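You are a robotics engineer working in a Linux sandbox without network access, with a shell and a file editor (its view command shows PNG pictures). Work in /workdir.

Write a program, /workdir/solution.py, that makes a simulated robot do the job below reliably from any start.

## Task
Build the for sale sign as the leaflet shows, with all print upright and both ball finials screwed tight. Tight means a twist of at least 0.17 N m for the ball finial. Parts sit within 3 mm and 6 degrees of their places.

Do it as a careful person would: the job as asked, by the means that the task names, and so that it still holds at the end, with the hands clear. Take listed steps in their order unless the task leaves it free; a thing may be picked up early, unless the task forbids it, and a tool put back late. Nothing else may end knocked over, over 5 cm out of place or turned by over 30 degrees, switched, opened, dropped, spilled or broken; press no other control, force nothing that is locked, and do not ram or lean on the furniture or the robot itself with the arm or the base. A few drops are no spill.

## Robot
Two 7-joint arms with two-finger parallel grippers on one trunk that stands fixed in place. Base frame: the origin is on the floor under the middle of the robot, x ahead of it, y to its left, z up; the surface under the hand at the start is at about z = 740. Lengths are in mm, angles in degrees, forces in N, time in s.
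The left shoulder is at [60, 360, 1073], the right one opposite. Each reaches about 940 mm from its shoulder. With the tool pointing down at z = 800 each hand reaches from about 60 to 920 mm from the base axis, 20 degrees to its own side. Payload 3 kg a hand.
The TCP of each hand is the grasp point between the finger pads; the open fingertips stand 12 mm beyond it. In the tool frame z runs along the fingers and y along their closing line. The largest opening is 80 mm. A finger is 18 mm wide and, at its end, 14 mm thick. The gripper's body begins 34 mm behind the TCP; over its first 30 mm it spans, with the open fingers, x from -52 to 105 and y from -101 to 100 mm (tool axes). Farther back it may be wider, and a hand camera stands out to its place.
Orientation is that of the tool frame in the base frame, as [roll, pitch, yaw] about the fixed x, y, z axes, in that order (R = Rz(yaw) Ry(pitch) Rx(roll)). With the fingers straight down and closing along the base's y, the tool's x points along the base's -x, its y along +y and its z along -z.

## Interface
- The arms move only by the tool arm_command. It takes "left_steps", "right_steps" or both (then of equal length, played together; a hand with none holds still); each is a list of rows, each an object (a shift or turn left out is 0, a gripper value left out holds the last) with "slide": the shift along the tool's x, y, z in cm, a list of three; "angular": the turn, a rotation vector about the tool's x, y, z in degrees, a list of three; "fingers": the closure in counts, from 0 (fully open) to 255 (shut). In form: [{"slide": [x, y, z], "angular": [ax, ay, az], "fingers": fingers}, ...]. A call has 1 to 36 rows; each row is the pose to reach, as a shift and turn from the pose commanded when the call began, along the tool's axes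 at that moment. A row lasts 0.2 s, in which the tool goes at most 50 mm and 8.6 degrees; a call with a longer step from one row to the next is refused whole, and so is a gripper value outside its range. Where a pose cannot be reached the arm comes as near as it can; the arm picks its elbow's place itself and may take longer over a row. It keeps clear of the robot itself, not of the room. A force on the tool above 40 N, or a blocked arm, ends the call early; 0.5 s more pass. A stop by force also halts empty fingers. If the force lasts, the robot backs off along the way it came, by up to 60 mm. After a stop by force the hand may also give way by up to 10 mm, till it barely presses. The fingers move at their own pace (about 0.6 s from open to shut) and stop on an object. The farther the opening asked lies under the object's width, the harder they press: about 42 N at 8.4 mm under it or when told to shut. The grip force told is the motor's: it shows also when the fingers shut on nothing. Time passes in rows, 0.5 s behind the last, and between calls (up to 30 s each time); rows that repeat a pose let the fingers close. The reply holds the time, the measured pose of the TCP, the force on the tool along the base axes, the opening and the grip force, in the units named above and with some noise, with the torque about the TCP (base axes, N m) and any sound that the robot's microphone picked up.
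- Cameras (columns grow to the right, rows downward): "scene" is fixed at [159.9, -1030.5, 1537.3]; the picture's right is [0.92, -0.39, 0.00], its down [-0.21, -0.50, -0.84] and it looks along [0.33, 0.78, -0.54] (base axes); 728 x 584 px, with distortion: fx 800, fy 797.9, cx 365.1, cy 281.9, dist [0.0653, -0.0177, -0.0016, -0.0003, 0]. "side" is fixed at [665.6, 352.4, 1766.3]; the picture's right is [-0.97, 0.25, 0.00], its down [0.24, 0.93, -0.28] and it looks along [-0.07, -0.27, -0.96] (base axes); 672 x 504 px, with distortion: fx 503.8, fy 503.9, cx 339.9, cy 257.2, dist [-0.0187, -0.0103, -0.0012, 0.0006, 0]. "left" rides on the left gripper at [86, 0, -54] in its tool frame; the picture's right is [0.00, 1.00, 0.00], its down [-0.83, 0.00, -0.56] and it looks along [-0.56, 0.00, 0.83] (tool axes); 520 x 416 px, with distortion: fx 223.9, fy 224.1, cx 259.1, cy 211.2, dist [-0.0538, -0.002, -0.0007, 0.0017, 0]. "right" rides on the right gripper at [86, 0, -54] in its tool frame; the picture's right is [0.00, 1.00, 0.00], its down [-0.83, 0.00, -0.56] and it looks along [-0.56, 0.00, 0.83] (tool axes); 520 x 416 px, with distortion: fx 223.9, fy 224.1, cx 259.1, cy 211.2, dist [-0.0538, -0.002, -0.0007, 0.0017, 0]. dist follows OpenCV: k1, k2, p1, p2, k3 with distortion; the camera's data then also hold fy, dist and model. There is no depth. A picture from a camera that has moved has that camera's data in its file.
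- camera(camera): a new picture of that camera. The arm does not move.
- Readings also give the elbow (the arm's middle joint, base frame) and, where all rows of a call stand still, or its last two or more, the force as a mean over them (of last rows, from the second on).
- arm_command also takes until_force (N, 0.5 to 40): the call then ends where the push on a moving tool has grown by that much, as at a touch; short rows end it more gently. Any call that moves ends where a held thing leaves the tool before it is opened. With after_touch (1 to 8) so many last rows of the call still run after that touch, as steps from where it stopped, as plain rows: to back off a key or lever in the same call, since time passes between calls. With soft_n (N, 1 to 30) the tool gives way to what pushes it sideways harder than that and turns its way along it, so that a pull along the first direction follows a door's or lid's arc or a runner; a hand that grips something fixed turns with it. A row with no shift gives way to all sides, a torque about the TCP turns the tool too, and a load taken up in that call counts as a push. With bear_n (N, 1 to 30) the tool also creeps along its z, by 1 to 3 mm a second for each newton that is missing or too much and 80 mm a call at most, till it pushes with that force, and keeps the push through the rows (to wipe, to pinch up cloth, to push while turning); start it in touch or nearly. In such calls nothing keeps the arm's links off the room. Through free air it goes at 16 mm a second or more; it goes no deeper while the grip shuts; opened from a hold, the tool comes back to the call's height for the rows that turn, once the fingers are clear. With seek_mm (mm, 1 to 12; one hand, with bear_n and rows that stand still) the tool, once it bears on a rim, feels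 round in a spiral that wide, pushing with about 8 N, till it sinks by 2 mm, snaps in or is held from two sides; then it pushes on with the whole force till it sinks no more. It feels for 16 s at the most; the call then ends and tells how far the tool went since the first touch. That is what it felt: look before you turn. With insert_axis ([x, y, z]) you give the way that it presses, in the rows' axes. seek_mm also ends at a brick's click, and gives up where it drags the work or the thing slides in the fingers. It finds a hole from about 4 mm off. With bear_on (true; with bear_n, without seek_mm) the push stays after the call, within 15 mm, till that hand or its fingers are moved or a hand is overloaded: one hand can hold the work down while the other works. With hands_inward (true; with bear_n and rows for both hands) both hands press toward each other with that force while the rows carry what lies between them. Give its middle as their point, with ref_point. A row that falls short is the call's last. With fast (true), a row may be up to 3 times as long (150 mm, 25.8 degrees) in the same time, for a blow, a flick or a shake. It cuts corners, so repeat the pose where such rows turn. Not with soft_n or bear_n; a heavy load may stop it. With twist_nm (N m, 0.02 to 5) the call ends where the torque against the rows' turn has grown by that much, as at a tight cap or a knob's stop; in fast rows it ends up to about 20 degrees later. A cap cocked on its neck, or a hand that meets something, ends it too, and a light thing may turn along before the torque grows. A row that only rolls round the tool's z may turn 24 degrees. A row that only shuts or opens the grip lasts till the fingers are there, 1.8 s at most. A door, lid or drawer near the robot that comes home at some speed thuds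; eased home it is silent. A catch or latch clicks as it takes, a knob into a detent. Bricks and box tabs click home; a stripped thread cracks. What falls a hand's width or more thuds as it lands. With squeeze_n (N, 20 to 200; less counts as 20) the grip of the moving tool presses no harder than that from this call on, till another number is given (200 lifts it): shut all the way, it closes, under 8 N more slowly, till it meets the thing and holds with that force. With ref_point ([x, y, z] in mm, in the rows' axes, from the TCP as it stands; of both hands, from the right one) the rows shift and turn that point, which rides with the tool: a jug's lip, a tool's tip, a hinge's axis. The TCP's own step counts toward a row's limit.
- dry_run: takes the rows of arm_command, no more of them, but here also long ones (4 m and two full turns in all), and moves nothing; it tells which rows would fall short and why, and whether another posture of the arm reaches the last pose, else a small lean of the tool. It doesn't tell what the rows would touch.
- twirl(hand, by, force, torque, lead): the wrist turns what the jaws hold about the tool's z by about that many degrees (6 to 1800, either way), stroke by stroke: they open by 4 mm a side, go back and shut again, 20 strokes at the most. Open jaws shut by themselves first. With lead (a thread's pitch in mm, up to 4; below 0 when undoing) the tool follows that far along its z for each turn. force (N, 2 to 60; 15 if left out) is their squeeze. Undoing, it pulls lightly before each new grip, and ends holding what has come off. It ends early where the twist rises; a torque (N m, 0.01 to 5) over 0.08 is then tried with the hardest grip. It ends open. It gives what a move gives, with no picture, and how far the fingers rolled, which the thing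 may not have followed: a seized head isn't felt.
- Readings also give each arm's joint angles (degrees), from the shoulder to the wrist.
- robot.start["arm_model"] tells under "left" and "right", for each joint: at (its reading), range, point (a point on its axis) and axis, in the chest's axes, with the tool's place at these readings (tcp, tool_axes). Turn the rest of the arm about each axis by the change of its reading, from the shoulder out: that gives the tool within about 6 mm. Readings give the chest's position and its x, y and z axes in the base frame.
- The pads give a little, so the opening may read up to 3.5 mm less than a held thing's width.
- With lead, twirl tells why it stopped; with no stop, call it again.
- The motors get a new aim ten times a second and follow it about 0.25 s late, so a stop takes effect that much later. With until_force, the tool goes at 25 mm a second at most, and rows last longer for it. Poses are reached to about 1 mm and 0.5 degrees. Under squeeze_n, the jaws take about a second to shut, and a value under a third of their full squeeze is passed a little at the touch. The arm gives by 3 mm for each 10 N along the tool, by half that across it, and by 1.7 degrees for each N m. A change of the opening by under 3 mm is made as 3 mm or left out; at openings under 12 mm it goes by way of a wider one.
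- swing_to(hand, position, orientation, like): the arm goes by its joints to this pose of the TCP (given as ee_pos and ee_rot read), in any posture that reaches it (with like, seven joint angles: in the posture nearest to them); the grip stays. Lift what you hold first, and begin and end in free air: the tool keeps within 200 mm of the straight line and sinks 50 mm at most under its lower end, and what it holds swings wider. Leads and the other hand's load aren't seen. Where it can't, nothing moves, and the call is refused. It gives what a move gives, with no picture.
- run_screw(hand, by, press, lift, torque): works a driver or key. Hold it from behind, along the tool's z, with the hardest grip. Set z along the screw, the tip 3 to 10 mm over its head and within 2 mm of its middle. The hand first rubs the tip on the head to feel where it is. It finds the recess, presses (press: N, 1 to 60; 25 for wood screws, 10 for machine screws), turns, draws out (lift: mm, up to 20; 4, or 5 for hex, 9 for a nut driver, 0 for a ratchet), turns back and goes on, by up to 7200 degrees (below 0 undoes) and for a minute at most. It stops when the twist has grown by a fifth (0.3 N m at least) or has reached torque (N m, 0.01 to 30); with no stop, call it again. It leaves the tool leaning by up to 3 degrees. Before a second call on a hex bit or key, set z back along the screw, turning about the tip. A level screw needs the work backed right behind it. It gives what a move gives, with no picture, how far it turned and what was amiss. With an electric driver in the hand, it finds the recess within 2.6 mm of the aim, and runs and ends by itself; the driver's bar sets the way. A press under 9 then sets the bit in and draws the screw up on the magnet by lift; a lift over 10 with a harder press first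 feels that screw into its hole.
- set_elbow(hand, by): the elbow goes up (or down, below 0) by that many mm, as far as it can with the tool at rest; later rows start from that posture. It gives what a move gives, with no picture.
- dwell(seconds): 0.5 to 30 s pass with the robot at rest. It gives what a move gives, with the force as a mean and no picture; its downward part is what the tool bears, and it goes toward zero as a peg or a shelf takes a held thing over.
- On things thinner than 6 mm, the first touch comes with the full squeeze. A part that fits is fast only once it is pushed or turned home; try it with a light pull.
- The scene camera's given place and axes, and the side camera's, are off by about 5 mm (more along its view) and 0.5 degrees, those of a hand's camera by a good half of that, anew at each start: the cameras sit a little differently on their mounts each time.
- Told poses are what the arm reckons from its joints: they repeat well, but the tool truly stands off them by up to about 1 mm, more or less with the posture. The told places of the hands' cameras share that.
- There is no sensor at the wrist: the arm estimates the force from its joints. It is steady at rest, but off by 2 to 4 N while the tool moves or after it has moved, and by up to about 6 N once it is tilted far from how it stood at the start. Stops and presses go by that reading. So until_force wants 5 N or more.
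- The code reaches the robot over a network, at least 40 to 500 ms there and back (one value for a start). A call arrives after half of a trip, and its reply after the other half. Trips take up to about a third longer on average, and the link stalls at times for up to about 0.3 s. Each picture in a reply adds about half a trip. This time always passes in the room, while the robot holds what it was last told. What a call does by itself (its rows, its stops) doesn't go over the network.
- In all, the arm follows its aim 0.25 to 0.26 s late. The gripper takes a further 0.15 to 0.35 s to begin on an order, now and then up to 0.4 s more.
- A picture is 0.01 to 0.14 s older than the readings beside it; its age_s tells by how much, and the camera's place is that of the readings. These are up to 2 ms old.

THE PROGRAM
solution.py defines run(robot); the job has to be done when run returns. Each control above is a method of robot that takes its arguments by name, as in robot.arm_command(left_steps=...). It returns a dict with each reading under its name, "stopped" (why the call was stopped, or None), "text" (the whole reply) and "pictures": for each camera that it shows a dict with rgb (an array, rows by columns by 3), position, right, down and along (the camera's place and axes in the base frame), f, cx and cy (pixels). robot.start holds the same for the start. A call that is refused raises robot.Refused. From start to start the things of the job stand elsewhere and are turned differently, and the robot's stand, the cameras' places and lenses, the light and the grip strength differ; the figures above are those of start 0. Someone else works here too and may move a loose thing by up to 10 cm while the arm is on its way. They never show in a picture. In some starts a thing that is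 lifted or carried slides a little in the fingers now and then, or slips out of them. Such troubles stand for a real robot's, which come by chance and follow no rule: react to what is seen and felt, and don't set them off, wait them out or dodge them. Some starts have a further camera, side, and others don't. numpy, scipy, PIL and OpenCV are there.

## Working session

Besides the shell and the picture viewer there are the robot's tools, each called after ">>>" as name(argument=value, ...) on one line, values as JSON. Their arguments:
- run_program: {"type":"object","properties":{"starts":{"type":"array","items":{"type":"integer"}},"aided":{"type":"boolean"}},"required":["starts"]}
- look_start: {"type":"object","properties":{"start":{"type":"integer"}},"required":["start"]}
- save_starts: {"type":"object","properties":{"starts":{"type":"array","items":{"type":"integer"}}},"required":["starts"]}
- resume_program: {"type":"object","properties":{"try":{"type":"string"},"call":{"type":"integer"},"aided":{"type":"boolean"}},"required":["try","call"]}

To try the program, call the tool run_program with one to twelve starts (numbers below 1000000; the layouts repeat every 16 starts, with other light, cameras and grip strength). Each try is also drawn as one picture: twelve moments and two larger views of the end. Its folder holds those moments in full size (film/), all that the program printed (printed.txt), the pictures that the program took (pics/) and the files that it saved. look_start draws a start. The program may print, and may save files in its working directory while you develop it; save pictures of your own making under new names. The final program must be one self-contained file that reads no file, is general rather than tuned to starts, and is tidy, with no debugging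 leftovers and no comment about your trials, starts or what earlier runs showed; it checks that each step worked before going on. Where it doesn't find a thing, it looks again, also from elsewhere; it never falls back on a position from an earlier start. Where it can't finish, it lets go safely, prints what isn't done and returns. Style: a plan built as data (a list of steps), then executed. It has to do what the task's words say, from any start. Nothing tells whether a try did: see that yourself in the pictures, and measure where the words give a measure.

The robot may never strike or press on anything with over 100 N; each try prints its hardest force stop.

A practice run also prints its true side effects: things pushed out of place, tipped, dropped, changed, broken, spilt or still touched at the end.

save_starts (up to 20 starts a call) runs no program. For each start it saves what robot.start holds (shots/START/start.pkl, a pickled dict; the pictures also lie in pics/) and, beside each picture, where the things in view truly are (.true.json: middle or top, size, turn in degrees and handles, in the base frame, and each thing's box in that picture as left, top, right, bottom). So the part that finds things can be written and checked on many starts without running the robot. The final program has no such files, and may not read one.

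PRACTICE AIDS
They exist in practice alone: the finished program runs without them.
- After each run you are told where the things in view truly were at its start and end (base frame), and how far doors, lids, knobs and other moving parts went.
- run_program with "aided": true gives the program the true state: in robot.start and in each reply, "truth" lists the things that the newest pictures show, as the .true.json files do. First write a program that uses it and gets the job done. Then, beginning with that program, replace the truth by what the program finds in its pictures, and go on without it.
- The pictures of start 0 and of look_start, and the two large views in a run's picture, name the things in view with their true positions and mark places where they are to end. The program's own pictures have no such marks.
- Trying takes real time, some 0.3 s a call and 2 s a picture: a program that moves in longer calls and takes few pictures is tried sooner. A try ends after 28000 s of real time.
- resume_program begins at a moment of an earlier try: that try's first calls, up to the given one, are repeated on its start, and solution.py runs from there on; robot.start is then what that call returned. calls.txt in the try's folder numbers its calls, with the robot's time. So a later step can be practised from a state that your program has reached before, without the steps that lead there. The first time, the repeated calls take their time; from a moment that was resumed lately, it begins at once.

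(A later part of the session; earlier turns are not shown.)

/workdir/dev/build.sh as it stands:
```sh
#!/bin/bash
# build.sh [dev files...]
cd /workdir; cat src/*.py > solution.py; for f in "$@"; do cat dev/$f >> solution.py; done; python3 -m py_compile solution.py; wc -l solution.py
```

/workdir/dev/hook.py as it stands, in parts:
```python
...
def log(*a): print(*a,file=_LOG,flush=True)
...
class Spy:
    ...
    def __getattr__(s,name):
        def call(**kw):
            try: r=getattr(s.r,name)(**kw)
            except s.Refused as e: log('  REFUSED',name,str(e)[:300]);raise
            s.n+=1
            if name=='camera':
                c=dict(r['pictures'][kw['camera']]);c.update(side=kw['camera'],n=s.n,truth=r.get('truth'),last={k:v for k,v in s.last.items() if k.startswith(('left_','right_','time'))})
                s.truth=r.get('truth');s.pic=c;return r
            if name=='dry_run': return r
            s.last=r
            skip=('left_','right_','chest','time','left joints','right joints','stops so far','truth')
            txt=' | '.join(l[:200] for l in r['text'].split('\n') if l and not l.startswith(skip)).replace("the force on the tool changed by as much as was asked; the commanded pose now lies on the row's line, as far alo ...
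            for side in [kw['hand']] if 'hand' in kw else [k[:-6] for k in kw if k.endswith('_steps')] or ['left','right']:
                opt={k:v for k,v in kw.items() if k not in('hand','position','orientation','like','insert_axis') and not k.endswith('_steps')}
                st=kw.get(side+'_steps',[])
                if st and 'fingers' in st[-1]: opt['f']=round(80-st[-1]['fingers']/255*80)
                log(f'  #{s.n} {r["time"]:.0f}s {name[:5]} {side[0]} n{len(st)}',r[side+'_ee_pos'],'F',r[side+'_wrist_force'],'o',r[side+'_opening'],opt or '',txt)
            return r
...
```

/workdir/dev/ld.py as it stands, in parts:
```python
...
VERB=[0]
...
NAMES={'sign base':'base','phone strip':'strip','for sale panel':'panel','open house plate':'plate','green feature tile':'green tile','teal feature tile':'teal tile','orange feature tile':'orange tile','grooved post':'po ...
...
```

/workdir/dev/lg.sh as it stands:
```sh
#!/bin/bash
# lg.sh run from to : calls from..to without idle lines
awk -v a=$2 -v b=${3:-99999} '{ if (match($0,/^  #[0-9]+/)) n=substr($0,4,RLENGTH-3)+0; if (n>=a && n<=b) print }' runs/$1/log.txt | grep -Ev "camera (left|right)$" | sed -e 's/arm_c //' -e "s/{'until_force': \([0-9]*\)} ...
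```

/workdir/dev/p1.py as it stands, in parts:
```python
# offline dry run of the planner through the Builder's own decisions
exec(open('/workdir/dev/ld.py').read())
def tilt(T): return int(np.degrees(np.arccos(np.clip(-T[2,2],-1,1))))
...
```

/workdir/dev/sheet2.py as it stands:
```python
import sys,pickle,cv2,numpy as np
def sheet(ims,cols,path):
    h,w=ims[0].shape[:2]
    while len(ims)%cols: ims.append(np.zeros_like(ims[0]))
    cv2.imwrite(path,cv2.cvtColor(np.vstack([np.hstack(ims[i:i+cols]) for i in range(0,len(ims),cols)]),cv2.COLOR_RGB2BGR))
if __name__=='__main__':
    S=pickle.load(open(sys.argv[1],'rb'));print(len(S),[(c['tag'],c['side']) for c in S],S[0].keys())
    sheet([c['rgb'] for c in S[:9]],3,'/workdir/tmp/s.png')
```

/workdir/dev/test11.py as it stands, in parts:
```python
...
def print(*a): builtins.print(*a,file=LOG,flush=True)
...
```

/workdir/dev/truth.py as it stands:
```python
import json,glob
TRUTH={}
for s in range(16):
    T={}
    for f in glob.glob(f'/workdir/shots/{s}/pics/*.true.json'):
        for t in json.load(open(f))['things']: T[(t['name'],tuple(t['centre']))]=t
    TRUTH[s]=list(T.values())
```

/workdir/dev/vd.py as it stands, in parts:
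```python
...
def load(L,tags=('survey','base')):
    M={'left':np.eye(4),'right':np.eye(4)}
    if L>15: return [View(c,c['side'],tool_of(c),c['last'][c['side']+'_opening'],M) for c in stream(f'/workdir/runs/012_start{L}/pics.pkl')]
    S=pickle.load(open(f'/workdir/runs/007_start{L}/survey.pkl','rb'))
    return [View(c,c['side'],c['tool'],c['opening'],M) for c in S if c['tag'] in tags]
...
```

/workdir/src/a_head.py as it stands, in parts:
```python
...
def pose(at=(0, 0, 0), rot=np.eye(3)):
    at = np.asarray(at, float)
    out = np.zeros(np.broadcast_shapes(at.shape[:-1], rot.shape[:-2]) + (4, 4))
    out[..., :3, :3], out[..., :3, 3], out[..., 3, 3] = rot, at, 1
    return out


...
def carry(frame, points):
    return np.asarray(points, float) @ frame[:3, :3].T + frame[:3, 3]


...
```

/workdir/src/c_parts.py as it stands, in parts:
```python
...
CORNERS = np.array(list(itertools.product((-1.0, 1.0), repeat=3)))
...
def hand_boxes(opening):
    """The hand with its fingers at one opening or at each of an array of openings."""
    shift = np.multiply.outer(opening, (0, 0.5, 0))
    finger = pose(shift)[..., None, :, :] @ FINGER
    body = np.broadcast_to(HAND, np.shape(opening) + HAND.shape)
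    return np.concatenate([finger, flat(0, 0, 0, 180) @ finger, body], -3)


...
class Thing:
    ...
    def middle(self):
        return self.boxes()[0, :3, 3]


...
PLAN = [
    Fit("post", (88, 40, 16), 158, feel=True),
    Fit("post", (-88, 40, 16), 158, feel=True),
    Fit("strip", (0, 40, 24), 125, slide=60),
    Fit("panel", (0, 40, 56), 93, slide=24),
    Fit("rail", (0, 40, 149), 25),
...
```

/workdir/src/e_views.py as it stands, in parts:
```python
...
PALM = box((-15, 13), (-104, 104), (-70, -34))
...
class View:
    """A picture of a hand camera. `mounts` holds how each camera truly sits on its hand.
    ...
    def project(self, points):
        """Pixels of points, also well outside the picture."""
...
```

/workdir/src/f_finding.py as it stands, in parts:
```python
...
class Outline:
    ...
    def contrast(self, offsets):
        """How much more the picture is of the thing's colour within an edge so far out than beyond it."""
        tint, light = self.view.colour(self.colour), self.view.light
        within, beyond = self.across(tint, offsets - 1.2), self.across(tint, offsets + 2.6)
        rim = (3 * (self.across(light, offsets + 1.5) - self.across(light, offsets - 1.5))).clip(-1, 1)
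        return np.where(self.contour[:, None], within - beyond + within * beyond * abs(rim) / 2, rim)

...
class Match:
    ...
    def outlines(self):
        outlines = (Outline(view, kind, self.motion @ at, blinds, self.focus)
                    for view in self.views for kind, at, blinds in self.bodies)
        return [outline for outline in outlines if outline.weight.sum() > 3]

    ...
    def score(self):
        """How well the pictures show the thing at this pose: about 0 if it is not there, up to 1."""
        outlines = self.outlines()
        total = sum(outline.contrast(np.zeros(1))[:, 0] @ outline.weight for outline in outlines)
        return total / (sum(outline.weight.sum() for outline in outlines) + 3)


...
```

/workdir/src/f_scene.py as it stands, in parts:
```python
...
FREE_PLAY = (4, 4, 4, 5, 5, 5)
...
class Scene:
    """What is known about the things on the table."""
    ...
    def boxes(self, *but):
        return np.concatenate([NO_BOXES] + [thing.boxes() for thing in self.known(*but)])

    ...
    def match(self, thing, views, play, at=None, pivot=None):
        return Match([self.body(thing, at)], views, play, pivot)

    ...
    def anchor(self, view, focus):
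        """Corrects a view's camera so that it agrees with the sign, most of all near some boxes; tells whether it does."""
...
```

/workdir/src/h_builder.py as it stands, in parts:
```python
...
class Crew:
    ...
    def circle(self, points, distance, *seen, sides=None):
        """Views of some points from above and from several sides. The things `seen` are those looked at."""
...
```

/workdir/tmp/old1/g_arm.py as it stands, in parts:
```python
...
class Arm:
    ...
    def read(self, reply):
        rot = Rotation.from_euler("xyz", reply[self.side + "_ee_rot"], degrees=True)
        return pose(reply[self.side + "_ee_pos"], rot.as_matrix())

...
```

```bash
cd /workdir; (python3 dev/p1.py 1 3 4 5 6 7 8 > tmp/pa.txt 2>&1 &) ; timeout 570 python3 dev/p1.py 9 10 11 12 13 14 15 > tmp/pb.txt 2>&1; cat tmp/pa.txt tmp/pb.txt
```

```text
1 site[40s] |holde r0 table0/5 |HAUL [-90.  30.] -15 True |fetch finial |fetch finial |fetch finial |post r1 seat0t0/6 |post r1 seat0t0/5 |strip l47[8s] seat20t60/4 |panel l1 seat0t15/3 |rail r1 seat0t0/5 |finia r33[11s] hand1/6 seat0t15/10 scrr0 |finia l13 seat5t60/6 scrr0 |plate l0 seat0t0/7 |orang l3 seat0t0/14 |teal  l6 seat2t45/7 |green l0 seat0t15/23 |holde r5 seat2t37/7 |pack r8 seat3t37/6 |pen r0 seat0t7/6 107
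3 site[12s] |post r1 seat0t7/3 |post r1 seat0t7/3 |strip l47 hand12/1 seat9t7/4 |panel l0 seat0t0/4 |rail r3 seat0t0/4 |finia r7 seat3t60/12 scrr0 |finia r8 seat3t60/10 scrr0 |plate l0 seat0t0/7 |orang l3 seat0t7/10 |teal  l37 hand4/3 seat2t45/5 |green r1 seat0t22/8 |holde r5 seat2t37/5 |pack r7 seat2t45/5 |pen r0 seat0t0/4 53
4 site[92s] |HAUL [ 0. 30.] 30 True |post r1 seat0t7/5 |post r1 seat0t0/5 |strip l47 seat19t60/4 |panel l0 seat0t0/3 |rail r1 seat0t0/4 |finia r7 seat3t60/8 scrl0 |finia r7 seat3t60/7 scrr0 |plate l0 seat0t0/5 |orang l3 seat0t0/21 |teal  l5 seat2t45/12 |green l0 seat0t15/9 |holde r18 seat8t45/4 |pack r12 seat7t45/5 |pen r0 seat0t0/4 123
5 site[30s] |HAUL [-60.   0.] 15 True |post r1 seat0t14/5 |post r1 seat1t22/5 |strip l47 seat20t60/4 |panel l0 seat0t7/5 |rail r1 seat0t0/5 |finia r7 seat2t45/8 scrr0 |finia r7 seat3t60/7 scrr0 |plate l0 seat0t7/6 |orang r6 seat2t7/99 |teal  r10 seat3t37/19 |green r4 seat2t22/99 |holde l9 seat5t37/8 |pack r34 table0/10 |pack l9 seat4t45/8 |pen r3 seat2t22/5 54
9 site[12s] |post r1 seat0t0/4 |post r1 seat0t0/4 |strip l47 seat20t60/4 |panel l0 seat0t0/5 |rail l1 seat0t0/4 |finia r7 seat2t45/9 scrr0 |finia r19 seat3t60/8 scrr0 |plate r0 seat0t0/8 |orang l3 seat0t0/10 |teal  l6 seat2t45/8 |green r0 seat0t15/11 |holde r6 seat2t37/6 |pack r7 seat2t45/6 |pen r0 seat0t7/7 35
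10 site[16s] |rail r1 table0/3 |HAUL [-120.   30.] 0 True |fetch finial |fetch finial |fetch finial |fetch finial |post r1 seat0t7/4 |post r1 seat0t14/5 |strip l49[7s] seat18t45/4 |panel l15 seat1t29/3 |rail r1 seat0t0/5 |finia r7[6s] seat2t52/8 scrr0 |finia r37 hand4/5 seat3t60/9 scrl0 |plate l0 seat0t0/7 |orang l3 seat0t0/11 |teal  l6 seat2t45/9 |green l1 seat0t15/10 |holde r9 seat3t52/6 |pack r60 seat4t0/10 |pen r0 seat0t7/9 78
11 site[12s] |pack r0 table0/11 |post r1 seat0t0/4 |post r1 seat0t0/6 |strip l47 seat20t60/4 |panel r0 seat0t0/5 |rail r2 seat0t7/6 |finia r7 seat3t60/7 scrr0 |finia l13 seat3t60/7 scrr0 |plate r0 seat0t0/6 |orang l3 seat0t7/11 |teal  l6 seat3t45/7 |green r0 seat0t15/10 |holde r5 seat2t37/6 |pack r7 seat2t45/5 |pen r0 seat0t0/8 37
12 site[24s] |HAUL [-60. -30.] 15 True |post r1 seat0t0/5 |post r1 seat0t0/5 |strip l47 seat20t60/3 |panel l0 seat0t0/3 |rail l1 seat0t0/3 |finia r7 seat2t52/9 scrl0 |finia l8 seat2t45/8 scrl0 |plate l0 seat0t0/5 |orang l3 seat0t0/22 |teal  l7 seat3t37/15 |green l1 seat0t15/21 |holde r31 seat6t15/6 |pack r12 seat7t45/4 |pen r0 seat0t0/7 56
13 site[29s] |HAUL [  0. -60.] 0 True |post r1 seat0t0/5 |post r1 seat0t0/7 |strip l47 seat20t60/4 |panel r0 seat0t0/6 |rail r1 seat0t0/7 |finia r7[8s] seat2t45/8 scrl0 |finia l34 hand3/6 seat0t0/11 scrr0 |plate r0 seat0t0/9 |orang r8 seat4t7/10 |teal  r59 seat26t0/99 |green r1 seat1t22/99 |holde l31 table0/7 |holde l6 seat2t45/9 |pack l8 seat2t45/9 |pen r1 seat0t15/5 75
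14 site[12s] |post r1 seat0t0/5 |post r1 seat0t0/5 |fetch finial |strip l47[7s] seat20t60/4 |panel l1 seat1t22/4 |rail r1 seat0t0/7 |finia l38[9s] hand4/6 seat3t59/7 scrr0 |finia r43 hand4/6 seat3t60/6 scrr0 |plate r1 seat0t15/6 |orang l3 seat0t7/15 |teal  l5 seat2t45/7 |green l1 seat0t7/11 |holde r6 seat2t45/6 |pack r7 seat2t45/5 |pen r0 seat0t0/5 68
15 site[11s] |post r1 seat0t0/5 |post r1 seat0t0/5 |strip l47 seat20t60/4 |panel l15 seat1t29/4 |rail r1 seat0t0/7 |finia r7 seat3t60/8 scrr0 |finia r13 seat4t60/6 scrl0 |plate l1 seat0t15/6 |orang l3 seat0t0/10 |teal  l6 seat2t45/7 |green l0 seat0t15/10 |holde r5 seat2t37/7 |pack r7 seat2t37/6 |pen r0 seat0t0/8 33
```

```bash
cd /workdir; sleep 60; cat tmp/pa.txt | tail -n +5; dev/build.sh hook.py
```

```text
6 site[44s] |HAUL [-60.   0.] 0 True |post r1 seat1t22/5 |post r1 seat0t14/5 |strip l47 seat19t60/7 |panel l0 seat0t0/5 |rail r1 seat0t0/4 |finia r36[10s] hand4/6 seat3t59/10 scrl0 |finia l36 hand4/6 seat3t59/7 scrr0 |plate l0 seat0t0/6 |orang l5 seat3t7/11 |teal  l12 seat7t37/99 |green r0 seat0t15/26 |holde l6 seat2t37/6 |pack r33 seat15t7/10 |pen r32 hand4/2 seat3t60/7 98
7 site[10s] |post r1 seat0t0/5 |post r1 seat0t0/5 |fetch finial |fetch finial |fetch finial |fetch finial |fetch finial |fetch finial |fetch finial |fetch finial |fetch finial |fetch finial |fetch finial |fetch finial |fetch finial |fetch finial |fetch finial |fetch finial |fetch finial |fetch finial |fetch finial |fetch finial |fetch finial |fetch finial |fetch finial |fetch finial |fetch finial LOST a step makes no headway 83
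2409 solution.py
```

>>> run_program(starts=[0,3,1], aided=true)

```text
start 0: the program ran to its end; ended at 1416 s after 639 calls; force stops 0; side effects: none; picture: runs/016_start0/film.png
truly, at the start (base frame, mm): sign base middle [638.0, -2.0, 827.0], turned -90.0 degrees; phone strip middle [718.0, 334.0, 762.0], turned -91.0 degrees; for sale panel middle [778.0, 333.0, 792.0], turned -91.0 degrees; open house plate middle [658.0, 335.0, 765.0], turned -91.0 degrees; green feature tile middle [597.0, 276.0, 769.0], turned -91.0 degrees; teal feature tile middle [599.0, 396.0, 769.0], turned -91.0 degrees; orange feature tile middle [598.0, 336.0, 769.0], turned -91.0 degrees; grooved post middle [776.0, -229.0, 816.0], turned -94.0 degrees; grooved post middle [768.0, -348.0, 816.0], turned -94.0 degrees; top rail middle [509.0, 93.0, 747.0], turned -81.0 degrees; card holder middle [777.0, -77.0, 757.0], turned 16.0 degrees; business card pack middle [642.0, -411.0, 765.0], turned -8.0 degrees; desk pen middle [772.0, -288.0, 806.0], turned -94.0 degrees; ball finial middle [499.0, -233.0, 752.0], turned 46.0 degrees; ball finial middle [765.0, -173.0, 752.0], turned 178.0 degrees; slotted panel holder middle [688.0, 335.0, 750.0], turned -91.0 degrees
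truly, at the end (base frame, mm): sign base middle [638.0, -3.0, 827.0], turned -90.0 degrees; phone strip middle [678.0, -2.0, 780.0], turned -90.0 degrees; for sale panel middle [678.0, -1.0, 842.0], turned -89.0 degrees; open house plate middle [657.0, 335.0, 765.0], turned -90.0 degrees; green feature tile middle [597.0, 276.0, 769.0], turned -91.0 degrees; teal feature tile middle [598.0, 396.0, 769.0], turned -91.0 degrees; orange feature tile middle [597.0, 336.0, 769.0], turned -91.0 degrees; grooved post middle [679.0, -90.0, 822.0], turned -89.0 degrees; grooved post middle [677.0, 86.0, 822.0], turned -89.0 degrees; top rail middle [509.0, 93.0, 747.0], turned -81.0 degrees; card holder middle [762.0, -107.0, 752.0], turned 3.0 degrees; business card pack middle [642.0, -411.0, 765.0], turned -8.0 degrees; desk pen middle [772.0, -288.0, 806.0], turned -94.0 degrees; ball finial middle [499.0, -233.0, 752.0], turned 46.0 degrees; ball finial middle [765.0, -173.0, 752.0], turned 178.0 degrees; fan blade middle [530.0, -538.0, 766.0], turned 90.0 degrees
Stopped: not found: panel. Not done: fit panel, fit rail, fit finial, screw finial, fit finial, screw finial, fit plate, fit orange tile, fit teal tile, fit green tile, fit holder, fit pack, fit pen.

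start 3: the program ran to its end; ended at 1123 s after 564 calls; force stops 0; side effects: sg finial1 on the floor; picture: runs/016_start3/film.png
truly, at the start (base frame, mm): sign base middle [513.0, -30.0, 827.0], turned 118.0 degrees; phone strip middle [717.0, 278.0, 762.0], turned -104.0 degrees; for sale panel middle [775.0, 263.0, 792.0], turned -104.0 degrees; open house plate middle [659.0, 293.0, 765.0], turned -104.0 degrees; green feature tile middle [586.0, 250.0, 769.0], turned -104.0 degrees; teal feature tile middle [616.0, 366.0, 769.0], turned -104.0 degrees; orange feature tile middle [601.0, 308.0, 769.0], turned -104.0 degrees; grooved post middle [834.0, -263.0, 816.0], turned -113.0 degrees; grooved post middle [788.0, -374.0, 816.0], turned -113.0 degrees; top rail middle [775.0, -52.0, 747.0], turned 89.0 degrees; card holder middle [541.0, -323.0, 757.0], turned 68.0 degrees; business card pack middle [696.0, -12.0, 765.0], turned 108.0 degrees; desk pen middle [811.0, -318.0, 806.0], turned -113.0 degrees; ball finial middle [609.0, -375.0, 752.0], turned 114.0 degrees; ball finial middle [706.0, -257.0, 752.0], turned -55.0 degrees; slotted panel holder middle [688.0, 286.0, 750.0], turned -104.0 degrees
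truly, at the end (base frame, mm): sign base middle [513.0, -30.0, 827.0], turned 118.0 degrees; phone strip middle [478.0, -49.0, 780.0], turned -62.0 degrees; for sale panel middle [477.0, -50.0, 842.0], turned -62.0 degrees; open house plate middle [659.0, 293.0, 765.0], turned -104.0 degrees; green feature tile middle [586.0, 250.0, 769.0], turned -104.0 degrees; teal feature tile middle [616.0, 366.0, 769.0], turned -104.0 degrees; orange feature tile middle [601.0, 308.0, 769.0], turned -104.0 degrees; grooved post middle [437.0, 29.0, 822.0], turned -64.0 degrees; grooved post middle [519.0, -127.0, 822.0], turned 118.0 degrees; top rail middle [478.0, -49.0, 896.0], turned 118.0 degrees; card holder middle [541.0, -323.0, 757.0], turned 68.0 degrees; business card pack middle [725.0, -3.0, 747.0], turned 104.0 degrees; desk pen middle [811.0, -318.0, 806.0], turned -113.0 degrees; ball finial middle [673.0, -421.0, 752.0], turned -62.0 degrees; ball finial middle [-619.0, -1578.0, 12.0], turned 144.0 degrees; fan blade middle [530.0, -538.0, 766.0], turned 90.0 degrees
Stopped: not found: finial. Not done: fit finial, screw finial, fit finial, screw finial, fit plate, fit orange tile, fit teal tile, fit green tile, fit holder, fit pack, fit pen.

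start 1: the program ran to its end; ended at 1485 s after 668 calls; force stops 0; side effects: sg finial1 is still touched; picture: runs/016_start1/film.png
truly, at the start (base frame, mm): sign base middle [735.0, -85.0, 827.0], turned -91.0 degrees; phone strip middle [812.0, 299.0, 762.0], turned -66.0 degrees; for sale panel middle [867.0, 324.0, 792.0], turned -66.0 degrees; open house plate middle [758.0, 274.0, 765.0], turned -66.0 degrees; green feature tile middle [728.0, 195.0, 769.0], turned -66.0 degrees; teal feature tile middle [678.0, 304.0, 769.0], turned -66.0 degrees; orange feature tile middle [703.0, 249.0, 769.0], turned -66.0 degrees; grooved post middle [811.0, -301.0, 816.0], turned -95.0 degrees; grooved post middle [799.0, -421.0, 816.0], turned -95.0 degrees; top rail middle [533.0, 149.0, 747.0], turned 89.0 degrees; card holder middle [618.0, -179.0, 757.0], turned -111.0 degrees; business card pack middle [448.0, -336.0, 765.0], turned 69.0 degrees; desk pen middle [805.0, -361.0, 806.0], turned -95.0 degrees; ball finial middle [835.0, -119.0, 752.0], turned 100.0 degrees; ball finial middle [496.0, -255.0, 752.0], turned -146.0 degrees
truly, at the end (base frame, mm): sign base middle [650.0, -144.0, 827.0], turned -95.0 degrees; phone strip middle [690.0, -147.0, 780.0], turned -95.0 degrees; for sale panel middle [690.0, -147.0, 842.0], turned -95.0 degrees; open house plate middle [758.0, 274.0, 765.0], turned -66.0 degrees; green feature tile middle [728.0, 195.0, 769.0], turned -66.0 degrees; teal feature tile middle [679.0, 304.0, 769.0], turned -66.0 degrees; orange feature tile middle [703.0, 250.0, 769.0], turned -66.0 degrees; grooved post middle [682.0, -235.0, 822.0], turned 85.0 degrees; grooved post middle [698.0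, -60.0, 822.0], turned 84.0 degrees; top rail middle [690.0, -148.0, 896.0], turned 85.0 degrees; card holder middle [427.0, -92.0, 757.0], turned -135.0 degrees; business card pack middle [448.0, -336.0, 765.0], turned 69.0 degrees; desk pen middle [805.0, -361.0, 806.0], turned -95.0 degrees; ball finial middle [786.0, -135.0, 752.0], turned 161.0 degrees; ball finial middle [329.0, -599.0, 1097.0], turned 85.0 degrees; fan blade middle [630.0, -588.0, 766.0], turned 90.0 degrees
Stopped: the left hand gets no view of the finial. Not done: fit finial, screw finial, fit finial, screw finial, fit plate, fit orange tile, fit teal tile, fit green tile, fit holder, fit pack, fit pen.
```

```bash
cd /workdir; cat > dev/sm.sh <<'EOF'
#!/bin/bash
# sm.sh run [from to]: decisions only
awk -v a=${2:-0} -v b=${3:-99999} '{ if (match($0,/^  #[0-9]+/)) n=substr($0,4,RLENGTH-3)+0; if (n>=a && n<=b) { if ($0 !~ /^  #/) print n, $0; else if ($0 ~ /HELD|TRUE|left the tool|thud|click|crack|blocked|force above|short/) print $0 } }' runs/$1/log.txt | sed -e 's/arm_c //' -e "s/{'until_force': \([0-9]*\)}/u\1/" -e 's/np.float[0-9]*//g' -e 's/array//g' -e 's/  */ /g' -e 's/\[ /[/g' | grep -Ev "${X:-xxxx}" | cut -c1-${W:-200}
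EOF
chmod +x dev/sm.sh; X="anchor|camera" dev/sm.sh 016_start0
```

```text
54 SURVEY missing [] {'left': (([0.8, 0.3, -0.7]), [0.11, 0.04, -0.23]), 'right': (([0.2, -0.1, 0.5]), [-0.33, 0.3, -0.22])}
54 SITE [0. 0.] 0.0
54 AWKWARD ['holder']
54 TAKE holder right 3 w 24.0 [20. 0. 29.] z [0.1 0. -1. ] tilt 8
61 sighted [-0. 0.6] -0.3 s 0.68 0.6 rival 0.75
 #67 165s r n9 [756.2, -83.7, 900.8] F [-0.1, -0.9, -0.4] o 0.0 stopped in row 4 (right hand): the held thing left the tool; the commanded pose is now the measured one
67 TROUBLE the part has slipped out of the right hand
96 follow base ((0.53), (0.94), ([-0. , -0.4]))
96 follow rack ((0.75), (0.92), ([0.1, -0.6]))
96 follow stand ((0.67), (0.94), ([-0. , 0.1]))
96 traces holder [(([942. , 634.2, 809.3]), 0.82), (([721.5, 580.1, 996.3]), 0.82), (([747.9, 589.6, 959.7]), 0.78), (([939.4, -549.4, 968.2]), 0.66), (([759.4, -111.3, 798.9]), 0.02)]
107 identify holder 1.03 [((0.09), (0.82)), ((0.13), (0.78))]
117 identify holder 0.72 [((0.08), (0.81)), ((0.07), (0.65))]
126 identify holder 0.88 [((0.14), (0.92)), ((0.14), (0.94))]
138 identify holder 0.5 [((0.33), (0.84)), ((0.34), (0.88))]
138 print [0, -1, -1, 0, 0]
138 AWKWARD ['holder']
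138 TAKE post right 1 w 24.0 [0. 0. 132.] z [0. -0. -1.] tilt 0
145 sighted [-0. 0.8] -0.5 s 0.82 0.98 rival 0.82
151 MOVE ('seat', 0, 0, None)
154 lookout 4.5 [-2. 241.4 26. ]
158 gauge [-0.4 0.2 -0.4] [0.6 0.2 0.1] s 0.65 1.0 foot [677. -91.2 928. ]
161 gauge [-0.1 0. 0.4] [0.1 0.1 -0. ] s 0.68 1.0 foot [677.1 -91. 920.9]
166 gauge [0. -0.1 -0.3] [-0.1 -0.3 -0. ] s 0.68 0.98 foot [678. -89.5 909.6]
166 poke (0, 0, 0) foot -4.3 [0.5 -0.5 -4.4]
170 gauge [0.2 -0.2 -0. ] [-0.1 0.3 0. ] s 0.74 0.98 foot [677. -89.8 756.5]
170 sink left 0.5 of 0.0
175 seated post [0.1 0.3 0.6] 0.4 s 0.79 0.99
176 TAKE post right 1 w 24.0 [0. 0. 132.] z [0. -0. -1.] tilt 0
183 sighted [0. 0.2] 0.6 s 0.7 0.85 rival 0.71
189 MOVE ('seat', 0, 0, None)
192 lookout 4.2 [1. -241.7 26.9]
196 gauge [1.3 -0.2 -0.5] [0.3 -0.2 0.1] s 0.77 0.99 foot [677.1 86.9 928.3]
199 gauge [0.1 0.3 0. ] [0. -0. 0.1] s 0.78 0.99 foot [676.2 85.8 920.9]
203 gauge [-0.5 0.5 -0.4] [0.1 0.2 0.2] s 0.8 0.98 foot [675.9 86. 909.3]
203 poke (0, 0, 0) foot -4.6 [0.1 -0.1 -4.7]
207 gauge [-0.4 -0.4 1.1] [-0. -0.1 -0. ] s 0.9 1.0 foot [675.9 86.6 755.8]
207 sink left -0.2 of 0.0
212 seated post [-0.2 -0.1 0.3] 0.1 s 0.91 1.0
214 TAKE strip left 47 w 4.0 [-70. 0. 31.] z [0.9 0. -0.5] tilt 60
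220 sighted [-0. 1.] -0.1 s 0.8 0.98 rival 0.81
226 MOVE ('seat', 20, 60, None)
229 lookout 3.8 [93.1 157.6 25.2]
234 gauge [0.5 0.8 0. ] [0.1 -0.3 0.3] s 0.7 0.91 foot [676.8 -2.3 902.8]
234 MOVE ('hand', 40, 47, (([40., 0., 34.]), ([-0.1, 0. , -1. ]), (4.0)))
239 lookout 1.9 [7.9 -210.7 103.8]
243 gauge [-0.6 1.1 1.1] [-0. -0.3 0. ] s 0.79 0.99 foot [487.1 4.1 1133.5]
252 MOVE ('seat', 9, 8, None)
256 lookout 4.4 [-186.7 -144.7 -16.1]
261 gauge [0.9 1.1 -2.2] [-0.4 0.7 -0.4] s 0.68 0.9 foot [675.1 -3.3 904.2]
264 gauge [-0.2 -0.3 0.3] [-0.1 -0.1 0.2] s 0.66 1.0 foot [677.4 -2. 896.2]
270 gauge [1.8 0.1 -0.2] [-0.3 -0. -0.2] s 0.62 0.87 foot [676.5 -3.8 883.5]
270 poke (0, 0, 0) foot -5.4 [1.8 -0.3 -5.5]
274 gauge [-10. 0. 1.9] [-0. 0.1 0. ] s 0.87 1.0 foot [676.6 6.5 815.7]
274 sink left 52.0 of 52.5
279 seated strip [-0. 0. 0.5] 2.5 s 0.8 1.0
281 TAKE panel left 0 w 4.0 [0. 0. 82.] z [0. 0. -1.] tilt 0
287 sighted [0. 0.6] 0.3 s 0.54 0.92 rival 0.54
293 MOVE ('seat', 0, 0, None)
296 lookout 5.5 [-130.5 -131.7 -51.3]
301 gauge [1. -0.8 0.3] [-0.2 -0.2 -0.6] s 0.71 0.97 foot [676.3 -1.3 903.1]
304 gauge [-0. 0.7 0. ] [0.2 0.1 0.4] s 0.72 0.99 foot [677.6 -1.6 896.5]
310 gauge [-0.3 -0.3 -0.3] [-0.1 -0. 0. ] s 0.71 0.98 foot [676.9 -1.6 884.4]
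310 poke (0, 0, 0) foot -4.4 [0.3 -0.2 -4.6]
314 gauge [6.8 -0.2 -3.2] [-0.1 -3.6 -0. ] s 0.6 0.83 foot [677.1 -0.2 799.3]
314 sink left 8.4 of -0.0
318 gauge [5.3 0.4 -0.3] [-0.2 1.2 -0.2] s 0.69 0.83 foot [677.4 9.2 802.5]
318 sink left 6.9 of 0.0
322 gauge [-1.2 -0.3 1.5] [-1.2 0.9 -0.2] s 0.73 0.73 foot [679.1 10.4 801.1]
322 sink left 7.8 of 0.0
326 gauge [0. 0. 1.2] [-1.1 -0.2 0.1] s 0.72 0.94 foot [679.6 11.1 800.6]
326 sink left 7.8 of 0.0
330 gauge [0.2 0.3 0.8] [-0.8 0.1 -0.2] s 0.73 0.84 foot [679.6 11.5 799.7]
330 sink left 7.3 of 0.0
334 gauge [-0.3 -0.4 -1.5] [-0.4 -0.3 0.3] s 0.75 0.95 foot [678.9 11. 800.9]
334 sink left 8.4 of 0.0
338 gauge [0.4 0.5 1.4] [-0.5 -0.5 -0.1] s 0.53 0.97 foot [679.8 11. 799.3]
338 sink left 6.3 of 0.0
342 gauge [-2.8 -2.5 -2.3] [-0. 0.6 0.5] s 0.58 0.92 foot [675.5 9.3 801.9]
342 sink left 10.2 of 0.0
343 TROUBLE the panel does not go in
348 TROUBLE again the panel is caught
377 follow base ((0.53), (0.94), ([0.2, 0.4]))
377 follow rack ((0.8), (0.9), ([1.3, -4. ]))
377 follow stand ((0.54), (0.97), ([0.3, 1. ]))
389 traces panel [(([233.5, 642. , 890.2]), 0.07), (([274.3, 529.1, 982.1]), 0.04), (([678. , 12.6, 846.7]), -0.03), (([678. , 12.5, 846.7]), -0.03), (([678.6, -17.3, 845.9]), -0.04)]
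389 traces holder [(([731.2, 581.1, 987.9]), 0.81), (([943.8, 636.1, 803.6]), 0.8), (([739.5, 584.5, 971.3]), 0.74), (([936.1, -547.7, 972.9]), 0.65), (([941.6, -556.4, 962.9]), 0.64)]
400 identify holder 0.71 [((0.09), (0.81)), ((0.07), (0.77))]
411 identify holder 0.95 [((0.11), (0.79)), ((0.11), (0.76))]
421 identify holder 0.78 [((0.08), (0.81)), ((0.07), (0.65))]
433 identify holder 0.4 [((0.11), (0.84)), ((0.09), (0.77))]
445 identify holder 0.58 [((0.38), (0.6)), ((0.37), (0.63))]
445 print [0, -14, -14, 0, 0]
469 follow base ((0.54), (0.94), ([-0. , -0.3]))
469 follow rack ((0.8), (0.89), ([-0. , -0.3]))
469 follow stand ((0.55), (0.92), ([-0.4, -0.5]))
477 traces panel [(([250.3, 620. , 846.7]), 0.35), (([293.4, 526.8, 941.6]), 0.29), (([673.4, 11.8, 843.9]), -0.05), (([673.9, -24.8, 845.5]), -0.07)]
490 identify panel 0.47 [((0.13), (0.85))]
500 identify panel 0.48 [((0.1), (0.72))]
500 traces holder [(([724.4, 601.8, 973.2]), 0.92), (([971.4, 609.9, 809. ]), 0.81), (([984.6, -589.1, 898.5]), 0.76), (([941.1, -553.9, 964.1]), 0.67), (([1010. , 244.7, 977.8]), 0.64)]
509 identify holder 0.77 [((0.09), (0.77)), ((0.05), (0.72))]
520 identify holder 1.01 [((0.12), (0.54)), ((0.07), (0.61))]
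533 identify holder 0.36 [((0.19), (0.43)), ((0.2), (0.77))]
533 print [0, 0, 0, 0, 0]
561 follow base ((0.54), (0.93), ([-0. , -0.4]))
561 follow rack ((0.8), (0.88), ([0. , -0.1]))
561 follow stand ((0.55), (0.92), ([0.2, 0.3]))
573 traces panel [(([250.5, 620.1, 846.4]), 0.3), (([278.2, 533.3, 933.3]), 0.22), (([672.9, 6.4, 848. ]), 0.01), (([673.4, 12.4, 844.1]), -0.03)]
586 identify panel 0.46 [((0.04), (0.55))]
598 identify panel 0.51 [((0.12), (0.89))]
598 traces holder [(([719.5, 596.3, 985.4]), 0.91), (([716.5, 590.4, 989. ]), 0.88), (([968.3, 595.5, 828.7]), 0.82), (([993.8, -592.5, 890.9]), 0.78), (([838.5, 576.6, 986.5]), 0.68)]
608 identify holder 0.91 [((0.07), (0.71)), ((0.06), (0.65))]
617 identify holder 0.75 [((0.12), (0.81)), ((0.1), (0.68))]
624 identify holder 1.03 [((0.12), (0.9)), ((0.07), (0.73))]
637 identify holder 0.22 [((0.23), (0.94)), ((0.19), (0.51))]
637 print [0, 0, 0, 0, 0]
```

View /workdir/runs/016_start0/film.png

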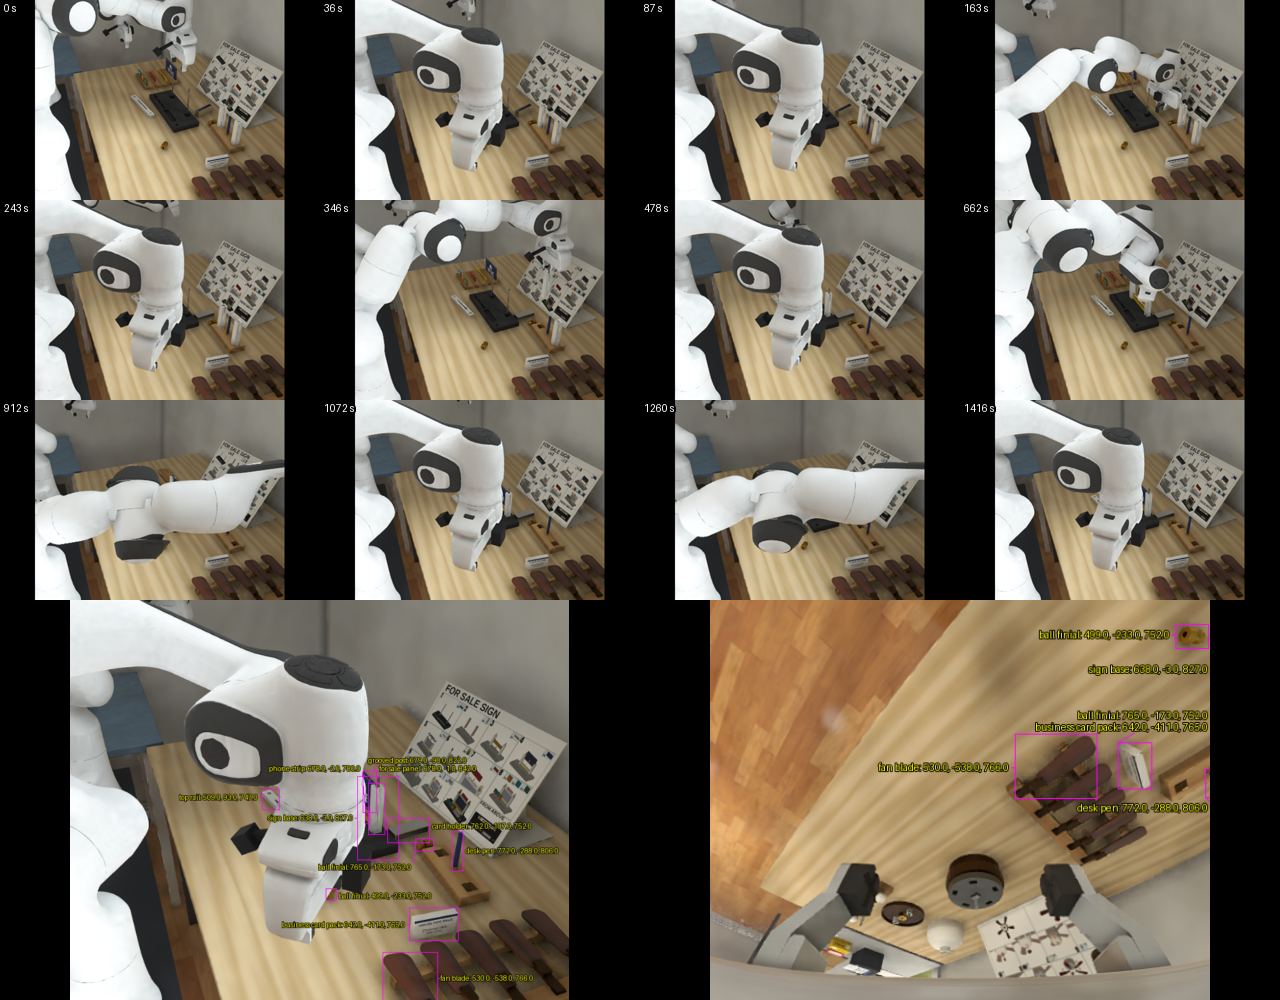

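```bash
cd /workdir; dev/lg.sh 016_start0 55 70; grep -E "HELD" runs/016_start0/log.txt | grep -v "camera left.*xx" | sed 's/TRUE.*HELD/HELD/' | head -60 | cut -c1-150
```

```text
 #55 142s r n4 [596, 134, 1099.8] F [0, 0, -1.7] o 80.0 
 #56 145s swing r n0 [722, -97, 1099.7] F [-0, 0, 0.0] o 80.0 
 #57 146s r n1 [722, -97, 1100.0] F [-0, 0, -0.2] o 80.0 {'f': 80} 
 #59 148s r n4 [756, -83, 955.0] F [0, -0, 0.0] o 80.0 
 #60 154s r n4 [756, -83, 829.1] F [-0, -0, 0.3] o 80.0 u14 
 sighted [-0. 0.6] -0.3 s 0.68 0.6 rival 0.75
 #62 156s r n1 [756, -83, 829.3] F [-0, -0, 0.3] o 48.0 {'f': 48} 
 #63 158s r n2 [756, -83, 789.0] F [0, -0, 0.5] o 48.0 u14 
 #64 160s r n7 [756, -83, 768.6] F [0, 0, 1.1] o 48.0 u8 
 #65 162s r n1 [756, -83, 769.0] F [-0, 0, 1.7] o 24.0 {'f': 0} 
 #66 163s r n1 [756, -83, 793.4] F [0, 0, -2.3] o 24.0 u15 
 #67 165s r n9 [756, -83, 900.8] F [-0, -0, -0.4] o 0.0 @4: the held thing left the tool; the commanded pose is now the measured one
TROUBLE the part has slipped out of the right hand
 #68 167s r n6 [722, -97, 1100.9] F [-0, 0, 0.5] o 0.0 
 #69 172s swing r n0 [330, -600, 1099.4] F [0, 0, -0.4] o 0.0 
 #70 174s r n1 [330, -599, 1099.4] F [0, 0, -0.3] o 79.4 {'f': 80} 
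  #157 camera left HELD post tool[-0.7 -0.9 -0.6] dz 0.9 dtilt 1 dyaw 0.4
  #158 camera right HELD post tool[-0.9 -0.1  0.1] dz -0.1 dtilt 1 dyaw 0.4
  #160 camera left HELD post tool[-0.6  1.  -0.6] dz -0.8 dtilt -0 dyaw 0.4
  #161 camera right HELD post tool[-0.8  0.5  0.8] dz -0.8 dtilt -0 dyaw 0.4
  #165 camera left HELD post tool[-1.2  0.  -1.3] dz 0.2 dtilt -0 dyaw 0.3
  #166 camera right HELD post tool[-1.6  0.6 -0.2] dz 0.2 dtilt -0 dyaw 0.3
  #169 camera left HELD post tool[-0.4 -0.1  0. ] dz 0.0 dtilt -0 dyaw 0.4
  #170 camera right HELD post tool[-0.4 -0.2 -0. ] dz 0.0 dtilt -0 dyaw 0.4
  #195 camera left HELD post tool[-0.1  0.7 -1.2] dz -0.3 dtilt -0 dyaw -0.3
  #196 camera right HELD post tool[ 0.6 -1.2  0.3] dz -0.3 dtilt -0 dyaw -0.3
  #198 camera left HELD post tool[0.2 0.4 0.1] dz -0.4 dtilt -0 dyaw -0.5
  #199 camera right HELD post tool[-0.2 -0.1  0.4] dz -0.4 dtilt -0 dyaw -0.5
  #202 camera left HELD post tool[-0.1  0.3  0.3] dz -0.4 dtilt -0 dyaw -0.4
  #203 camera right HELD post tool[-0.1  0.2  0.4] dz -0.4 dtilt -0 dyaw -0.4
  #206 camera left HELD post tool[-0.3  0.7 -0.9] dz -0.4 dtilt -0 dyaw -0.3
  #207 camera right HELD post tool[ 0.7 -0.9  0.4] dz -0.4 dtilt -0 dyaw -0.3
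  #233 camera right HELD strip tool[ 0.1 -0.2  0.9] dz -0.8 dtilt -0 dyaw 0.4
  #234 camera left HELD strip tool[-0.8 -0.5  0.2] dz -0.8 dtilt -0 dyaw 0.4
  #242 camera right HELD strip tool[ 1.1  0.3 -0.7] dz -0.4 dtilt -0 dyaw 0.3
  #243 camera left HELD strip tool[-0.7 -1.   0.5] dz -0.4 dtilt -0 dyaw 0.3
  #260 camera left HELD strip tool[-0.5  1.2 -0.6] dz 1.4 dtilt -0 dyaw -0.3
  #261 camera right HELD strip tool[ 0.1 -0.2 -1.4] dz 1.4 dtilt -0 dyaw -0.3
  #263 camera left HELD strip tool[ 2.4 -1.1 -0.8] dz -1.4 dtilt -0 dyaw -0.2
  #264 camera right HELD strip tool[-1.1 -2.   1.6] dz -1.4 dtilt -0 dyaw -0.2
  #269 camera left HELD strip tool[ 1.3 -0.6 -0.8] dz -0.6 dtilt 1 dyaw -0.3
  #270 camera right HELD strip tool[-0.9 -1.2  0.7] dz -0.6 dtilt 1 dyaw -0.3
  #273 camera left HELD strip tool[ 1.3 -1.4 -2.2] dz -0.3 dtilt 1 dyaw -0.5
  #274 camera right HELD strip tool[-2.5 -1.4  0.7] dz -0.3 dtilt 1 dyaw -0.5
  #300 camera right HELD panel tool[0.2 0.  1.1] dz -0.4 dtilt -0 dyaw 0.8
  #301 camera left HELD panel tool[1.  0.1 0.4] dz -0.4 dtilt -0 dyaw 0.8
  #303 camera right HELD panel tool[-1.   0.7 -0.2] dz 0.5 dtilt -0 dyaw -0.4
  #304 camera left HELD panel tool[-0.3  1.1 -0.5] dz 0.5 dtilt -0 dyaw -0.4
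  #309 camera right HELD panel tool[-0.3 -0.3 -0.5] dz -0.1 dtilt -0 dyaw -0.5
  #310 camera left HELD panel tool[-0.6  0.  -0.9] dz 0.9 dtilt -0 dyaw -0.5
  #313 camera right HELD panel tool[-0.9  0.2  0.1] dz -0.1 dtilt -0 dyaw -0.5
  #314 camera left HELD panel tool[-0.2  0.9  0.1] dz -0.1 dtilt -0 dyaw -0.5
  #317 camera right HELD panel tool[-3.8 -4.6 -2.3] dz -3.7 dtilt 1 dyaw -0.5
  #318 camera left HELD panel tool[-5.2  1.2  3.5] dz -3.7 dtilt 1 dyaw -0.5
  #321 camera right HELD panel tool[-5.6 -7.8 -7.7] dz -4.4 dtilt 0 dyaw -0.3
  #322 camera left HELD panel tool[-11.7   0.3   3.7] dz -4.4 dtilt 0 dyaw -0.3
  #325 camera right HELD panel tool[-5.4 -7.1 -7.9] dz -3.7 dtilt -1 dyaw -0.8
  #326 camera left HELD panel tool[-11.5   0.3   2.9] dz -3.7 dtilt -1 dyaw -0.8
  #329 camera right HELD panel tool[-5.  -6.  -8.4] dz -2.4 dtilt -0 dyaw -0.9
  #330 camera left HELD panel tool[-11.4   0.1   1.6] dz -2.4 dtilt -0 dyaw -0.9
  #333 camera right HELD panel tool[-4.7 -5.4 -9.3] dz -1.5 dtilt -1 dyaw -0.9
  #334 camera left HELD panel tool[-11.7  -0.2   0.5] dz -1.5 dtilt -1 dyaw -0.9
  #337 camera right HELD panel tool[-4.8 -6.2 -8.2] dz -2.7 dtilt -1 dyaw -0.7
  #338 camera left HELD panel tool[-11.2  -0.    1.8] dz -2.7 dtilt -1 dyaw -0.7
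  #341 camera right HELD panel tool[-4.9 -5.3 -9.2] dz -1.5 dtilt -1 dyaw -0.9
  #342 camera left HELD panel tool[-11.6   0.1   0.4] dz -1.5 dtilt -1 dyaw -0.9
```

```bash
cd /workdir; cat > dev/rv.py <<'EOF'
exec(open('/workdir/dev/ld.py').read())
from sheet2 import sheet
def stream(p):
    f=open(p,'rb')
    while True:
        try: yield pickle.load(f)
        except Exception: return
def rundir(run): return glob.glob(f'/workdir/runs/{run}')[0]
def pics(run,a=0,b=10**9): return [c for c in stream(f'{rundir(run)}/pics.pkl') if a<=c['n']<=b]
def tool_of(c):
    s=c['side'];return pose(c['last'][s+'_ee_pos'],Rotation.from_euler('xyz',c['last'][s+'_ee_rot'],degrees=True).as_matrix())
def blinds_of(c):
    if 'blinds' in c: return c['blinds']
    t=tool_of(c);return np.concatenate([(t@hand_boxes(c['last'][c['side']+'_opening']))[:6],[t@PALM]])
def view_of(c,S): return View(c,c['side'],S.mounts,blinds_of(c),S.boxes(),c.get('tone'))
def scene_of(c):
    S=Scene();S.mounts.update(c['mounts']);S.held=None
    for t,(name,p,fitted,held),st in zip(S.things,c['belief'],c['steps']):
        t.pose,t.fitted=p,fitted
        if st!=(): t.steps=(PLAN[st],)
        if held: S.held=t
        if held or fitted: t.holder=None
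    return S
def draw(v,things,k=1,col=(255,0,255)):
    im=cv2.resize(v.rgb.clip(0,255).astype(np.uint8),None,fx=k,fy=k,interpolation=cv2.INTER_CUBIC)
    for b in things:
        c=carry(b,CORNERS)
        for i in range(8):
            for j in (1,2,4):
                if i&j==0:
                    p=(v.project(c[i]+np.linspace(0,1,9)[:,None]*(c[i|j]-c[i]))+.5)*k-.5
                    if abs(p).max()<1500*k: cv2.polylines(im,[(p*16).astype(np.int32)],False,col,1,cv2.LINE_AA,4)
    return im
def dots(v,outs,k=2,crop=None):
    im=draw(v,[],k)
    for o in outs:
        if o.view is v:
            for p,c in zip(o.pixels,o.contrast(np.zeros(1))[:,0]): cv2.circle(im,tuple(((p+.5)*k-.5).round().astype(int).tolist()),1,(0,255,0) if c>.3 else (255,0,0) if c<-.1 else (255,255,0),-1)
    return im if crop is None else cut(im,v,crop,k)
def cut(im,v,centre,k,w=520,h=416):
    p=(v.project(np.array(centre,float))*k).astype(int);x=int(np.clip(p[0]-w//2,0,im.shape[1]-w));y=int(np.clip(p[1]-h//2,0,im.shape[0]-h));return im[y:y+h,x:x+w].copy()
def show(run,ns,path='/workdir/tmp/s.png',cols=3,boxes=True):
    ims=[]
    for c in stream(f'{rundir(run)}/pics.pkl'):
        if c['n'] in ns:
            S=scene_of(c);im=draw(view_of(c,S),S.boxes()) if boxes else c['rgb'].copy();cv2.putText(im,f'#{c["n"]}',(4,14),0,.5,(255,255,255));ims.append(im)
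    sheet(ims,cols,path)
def true_of(c,name):
    return [t for t in c['truth'] or [] if NAMES.get(t['name'])==name]
EOF
cat > tmp/a.py <<'EOF'
exec(open('/workdir/dev/rv.py').read())
VERB[0]=1;ims=[]
for n in (273,313):
    P=pics('016_start0',n,n+1);S=scene_of(P[-1]);V=[view_of(c,S) for c in P];part=S.held
    for v in V: S.anchor(v,part.boxes())
    m=S.match(part,V,FREE_PLAY);o=m.outlines();print(m.score())
    ims+=[dots(v,o,2,part.middle()) for v in V]
sheet(ims,2,'tmp/s.png')
EOF
python3 tmp/a.py
```

```text
   anchor left [-0.2 -0.6  0. ] s 0.39 0.98
   anchor right [-0.6  0.8 -1.5] s 0.91 0.97
0.7618893889793709
   anchor right [0.4 0.6 0.3] s 0.69 0.98
   anchor left [ 1.8 -1.  -0.1] s 0.57 0.89
0.45377347401032847
```

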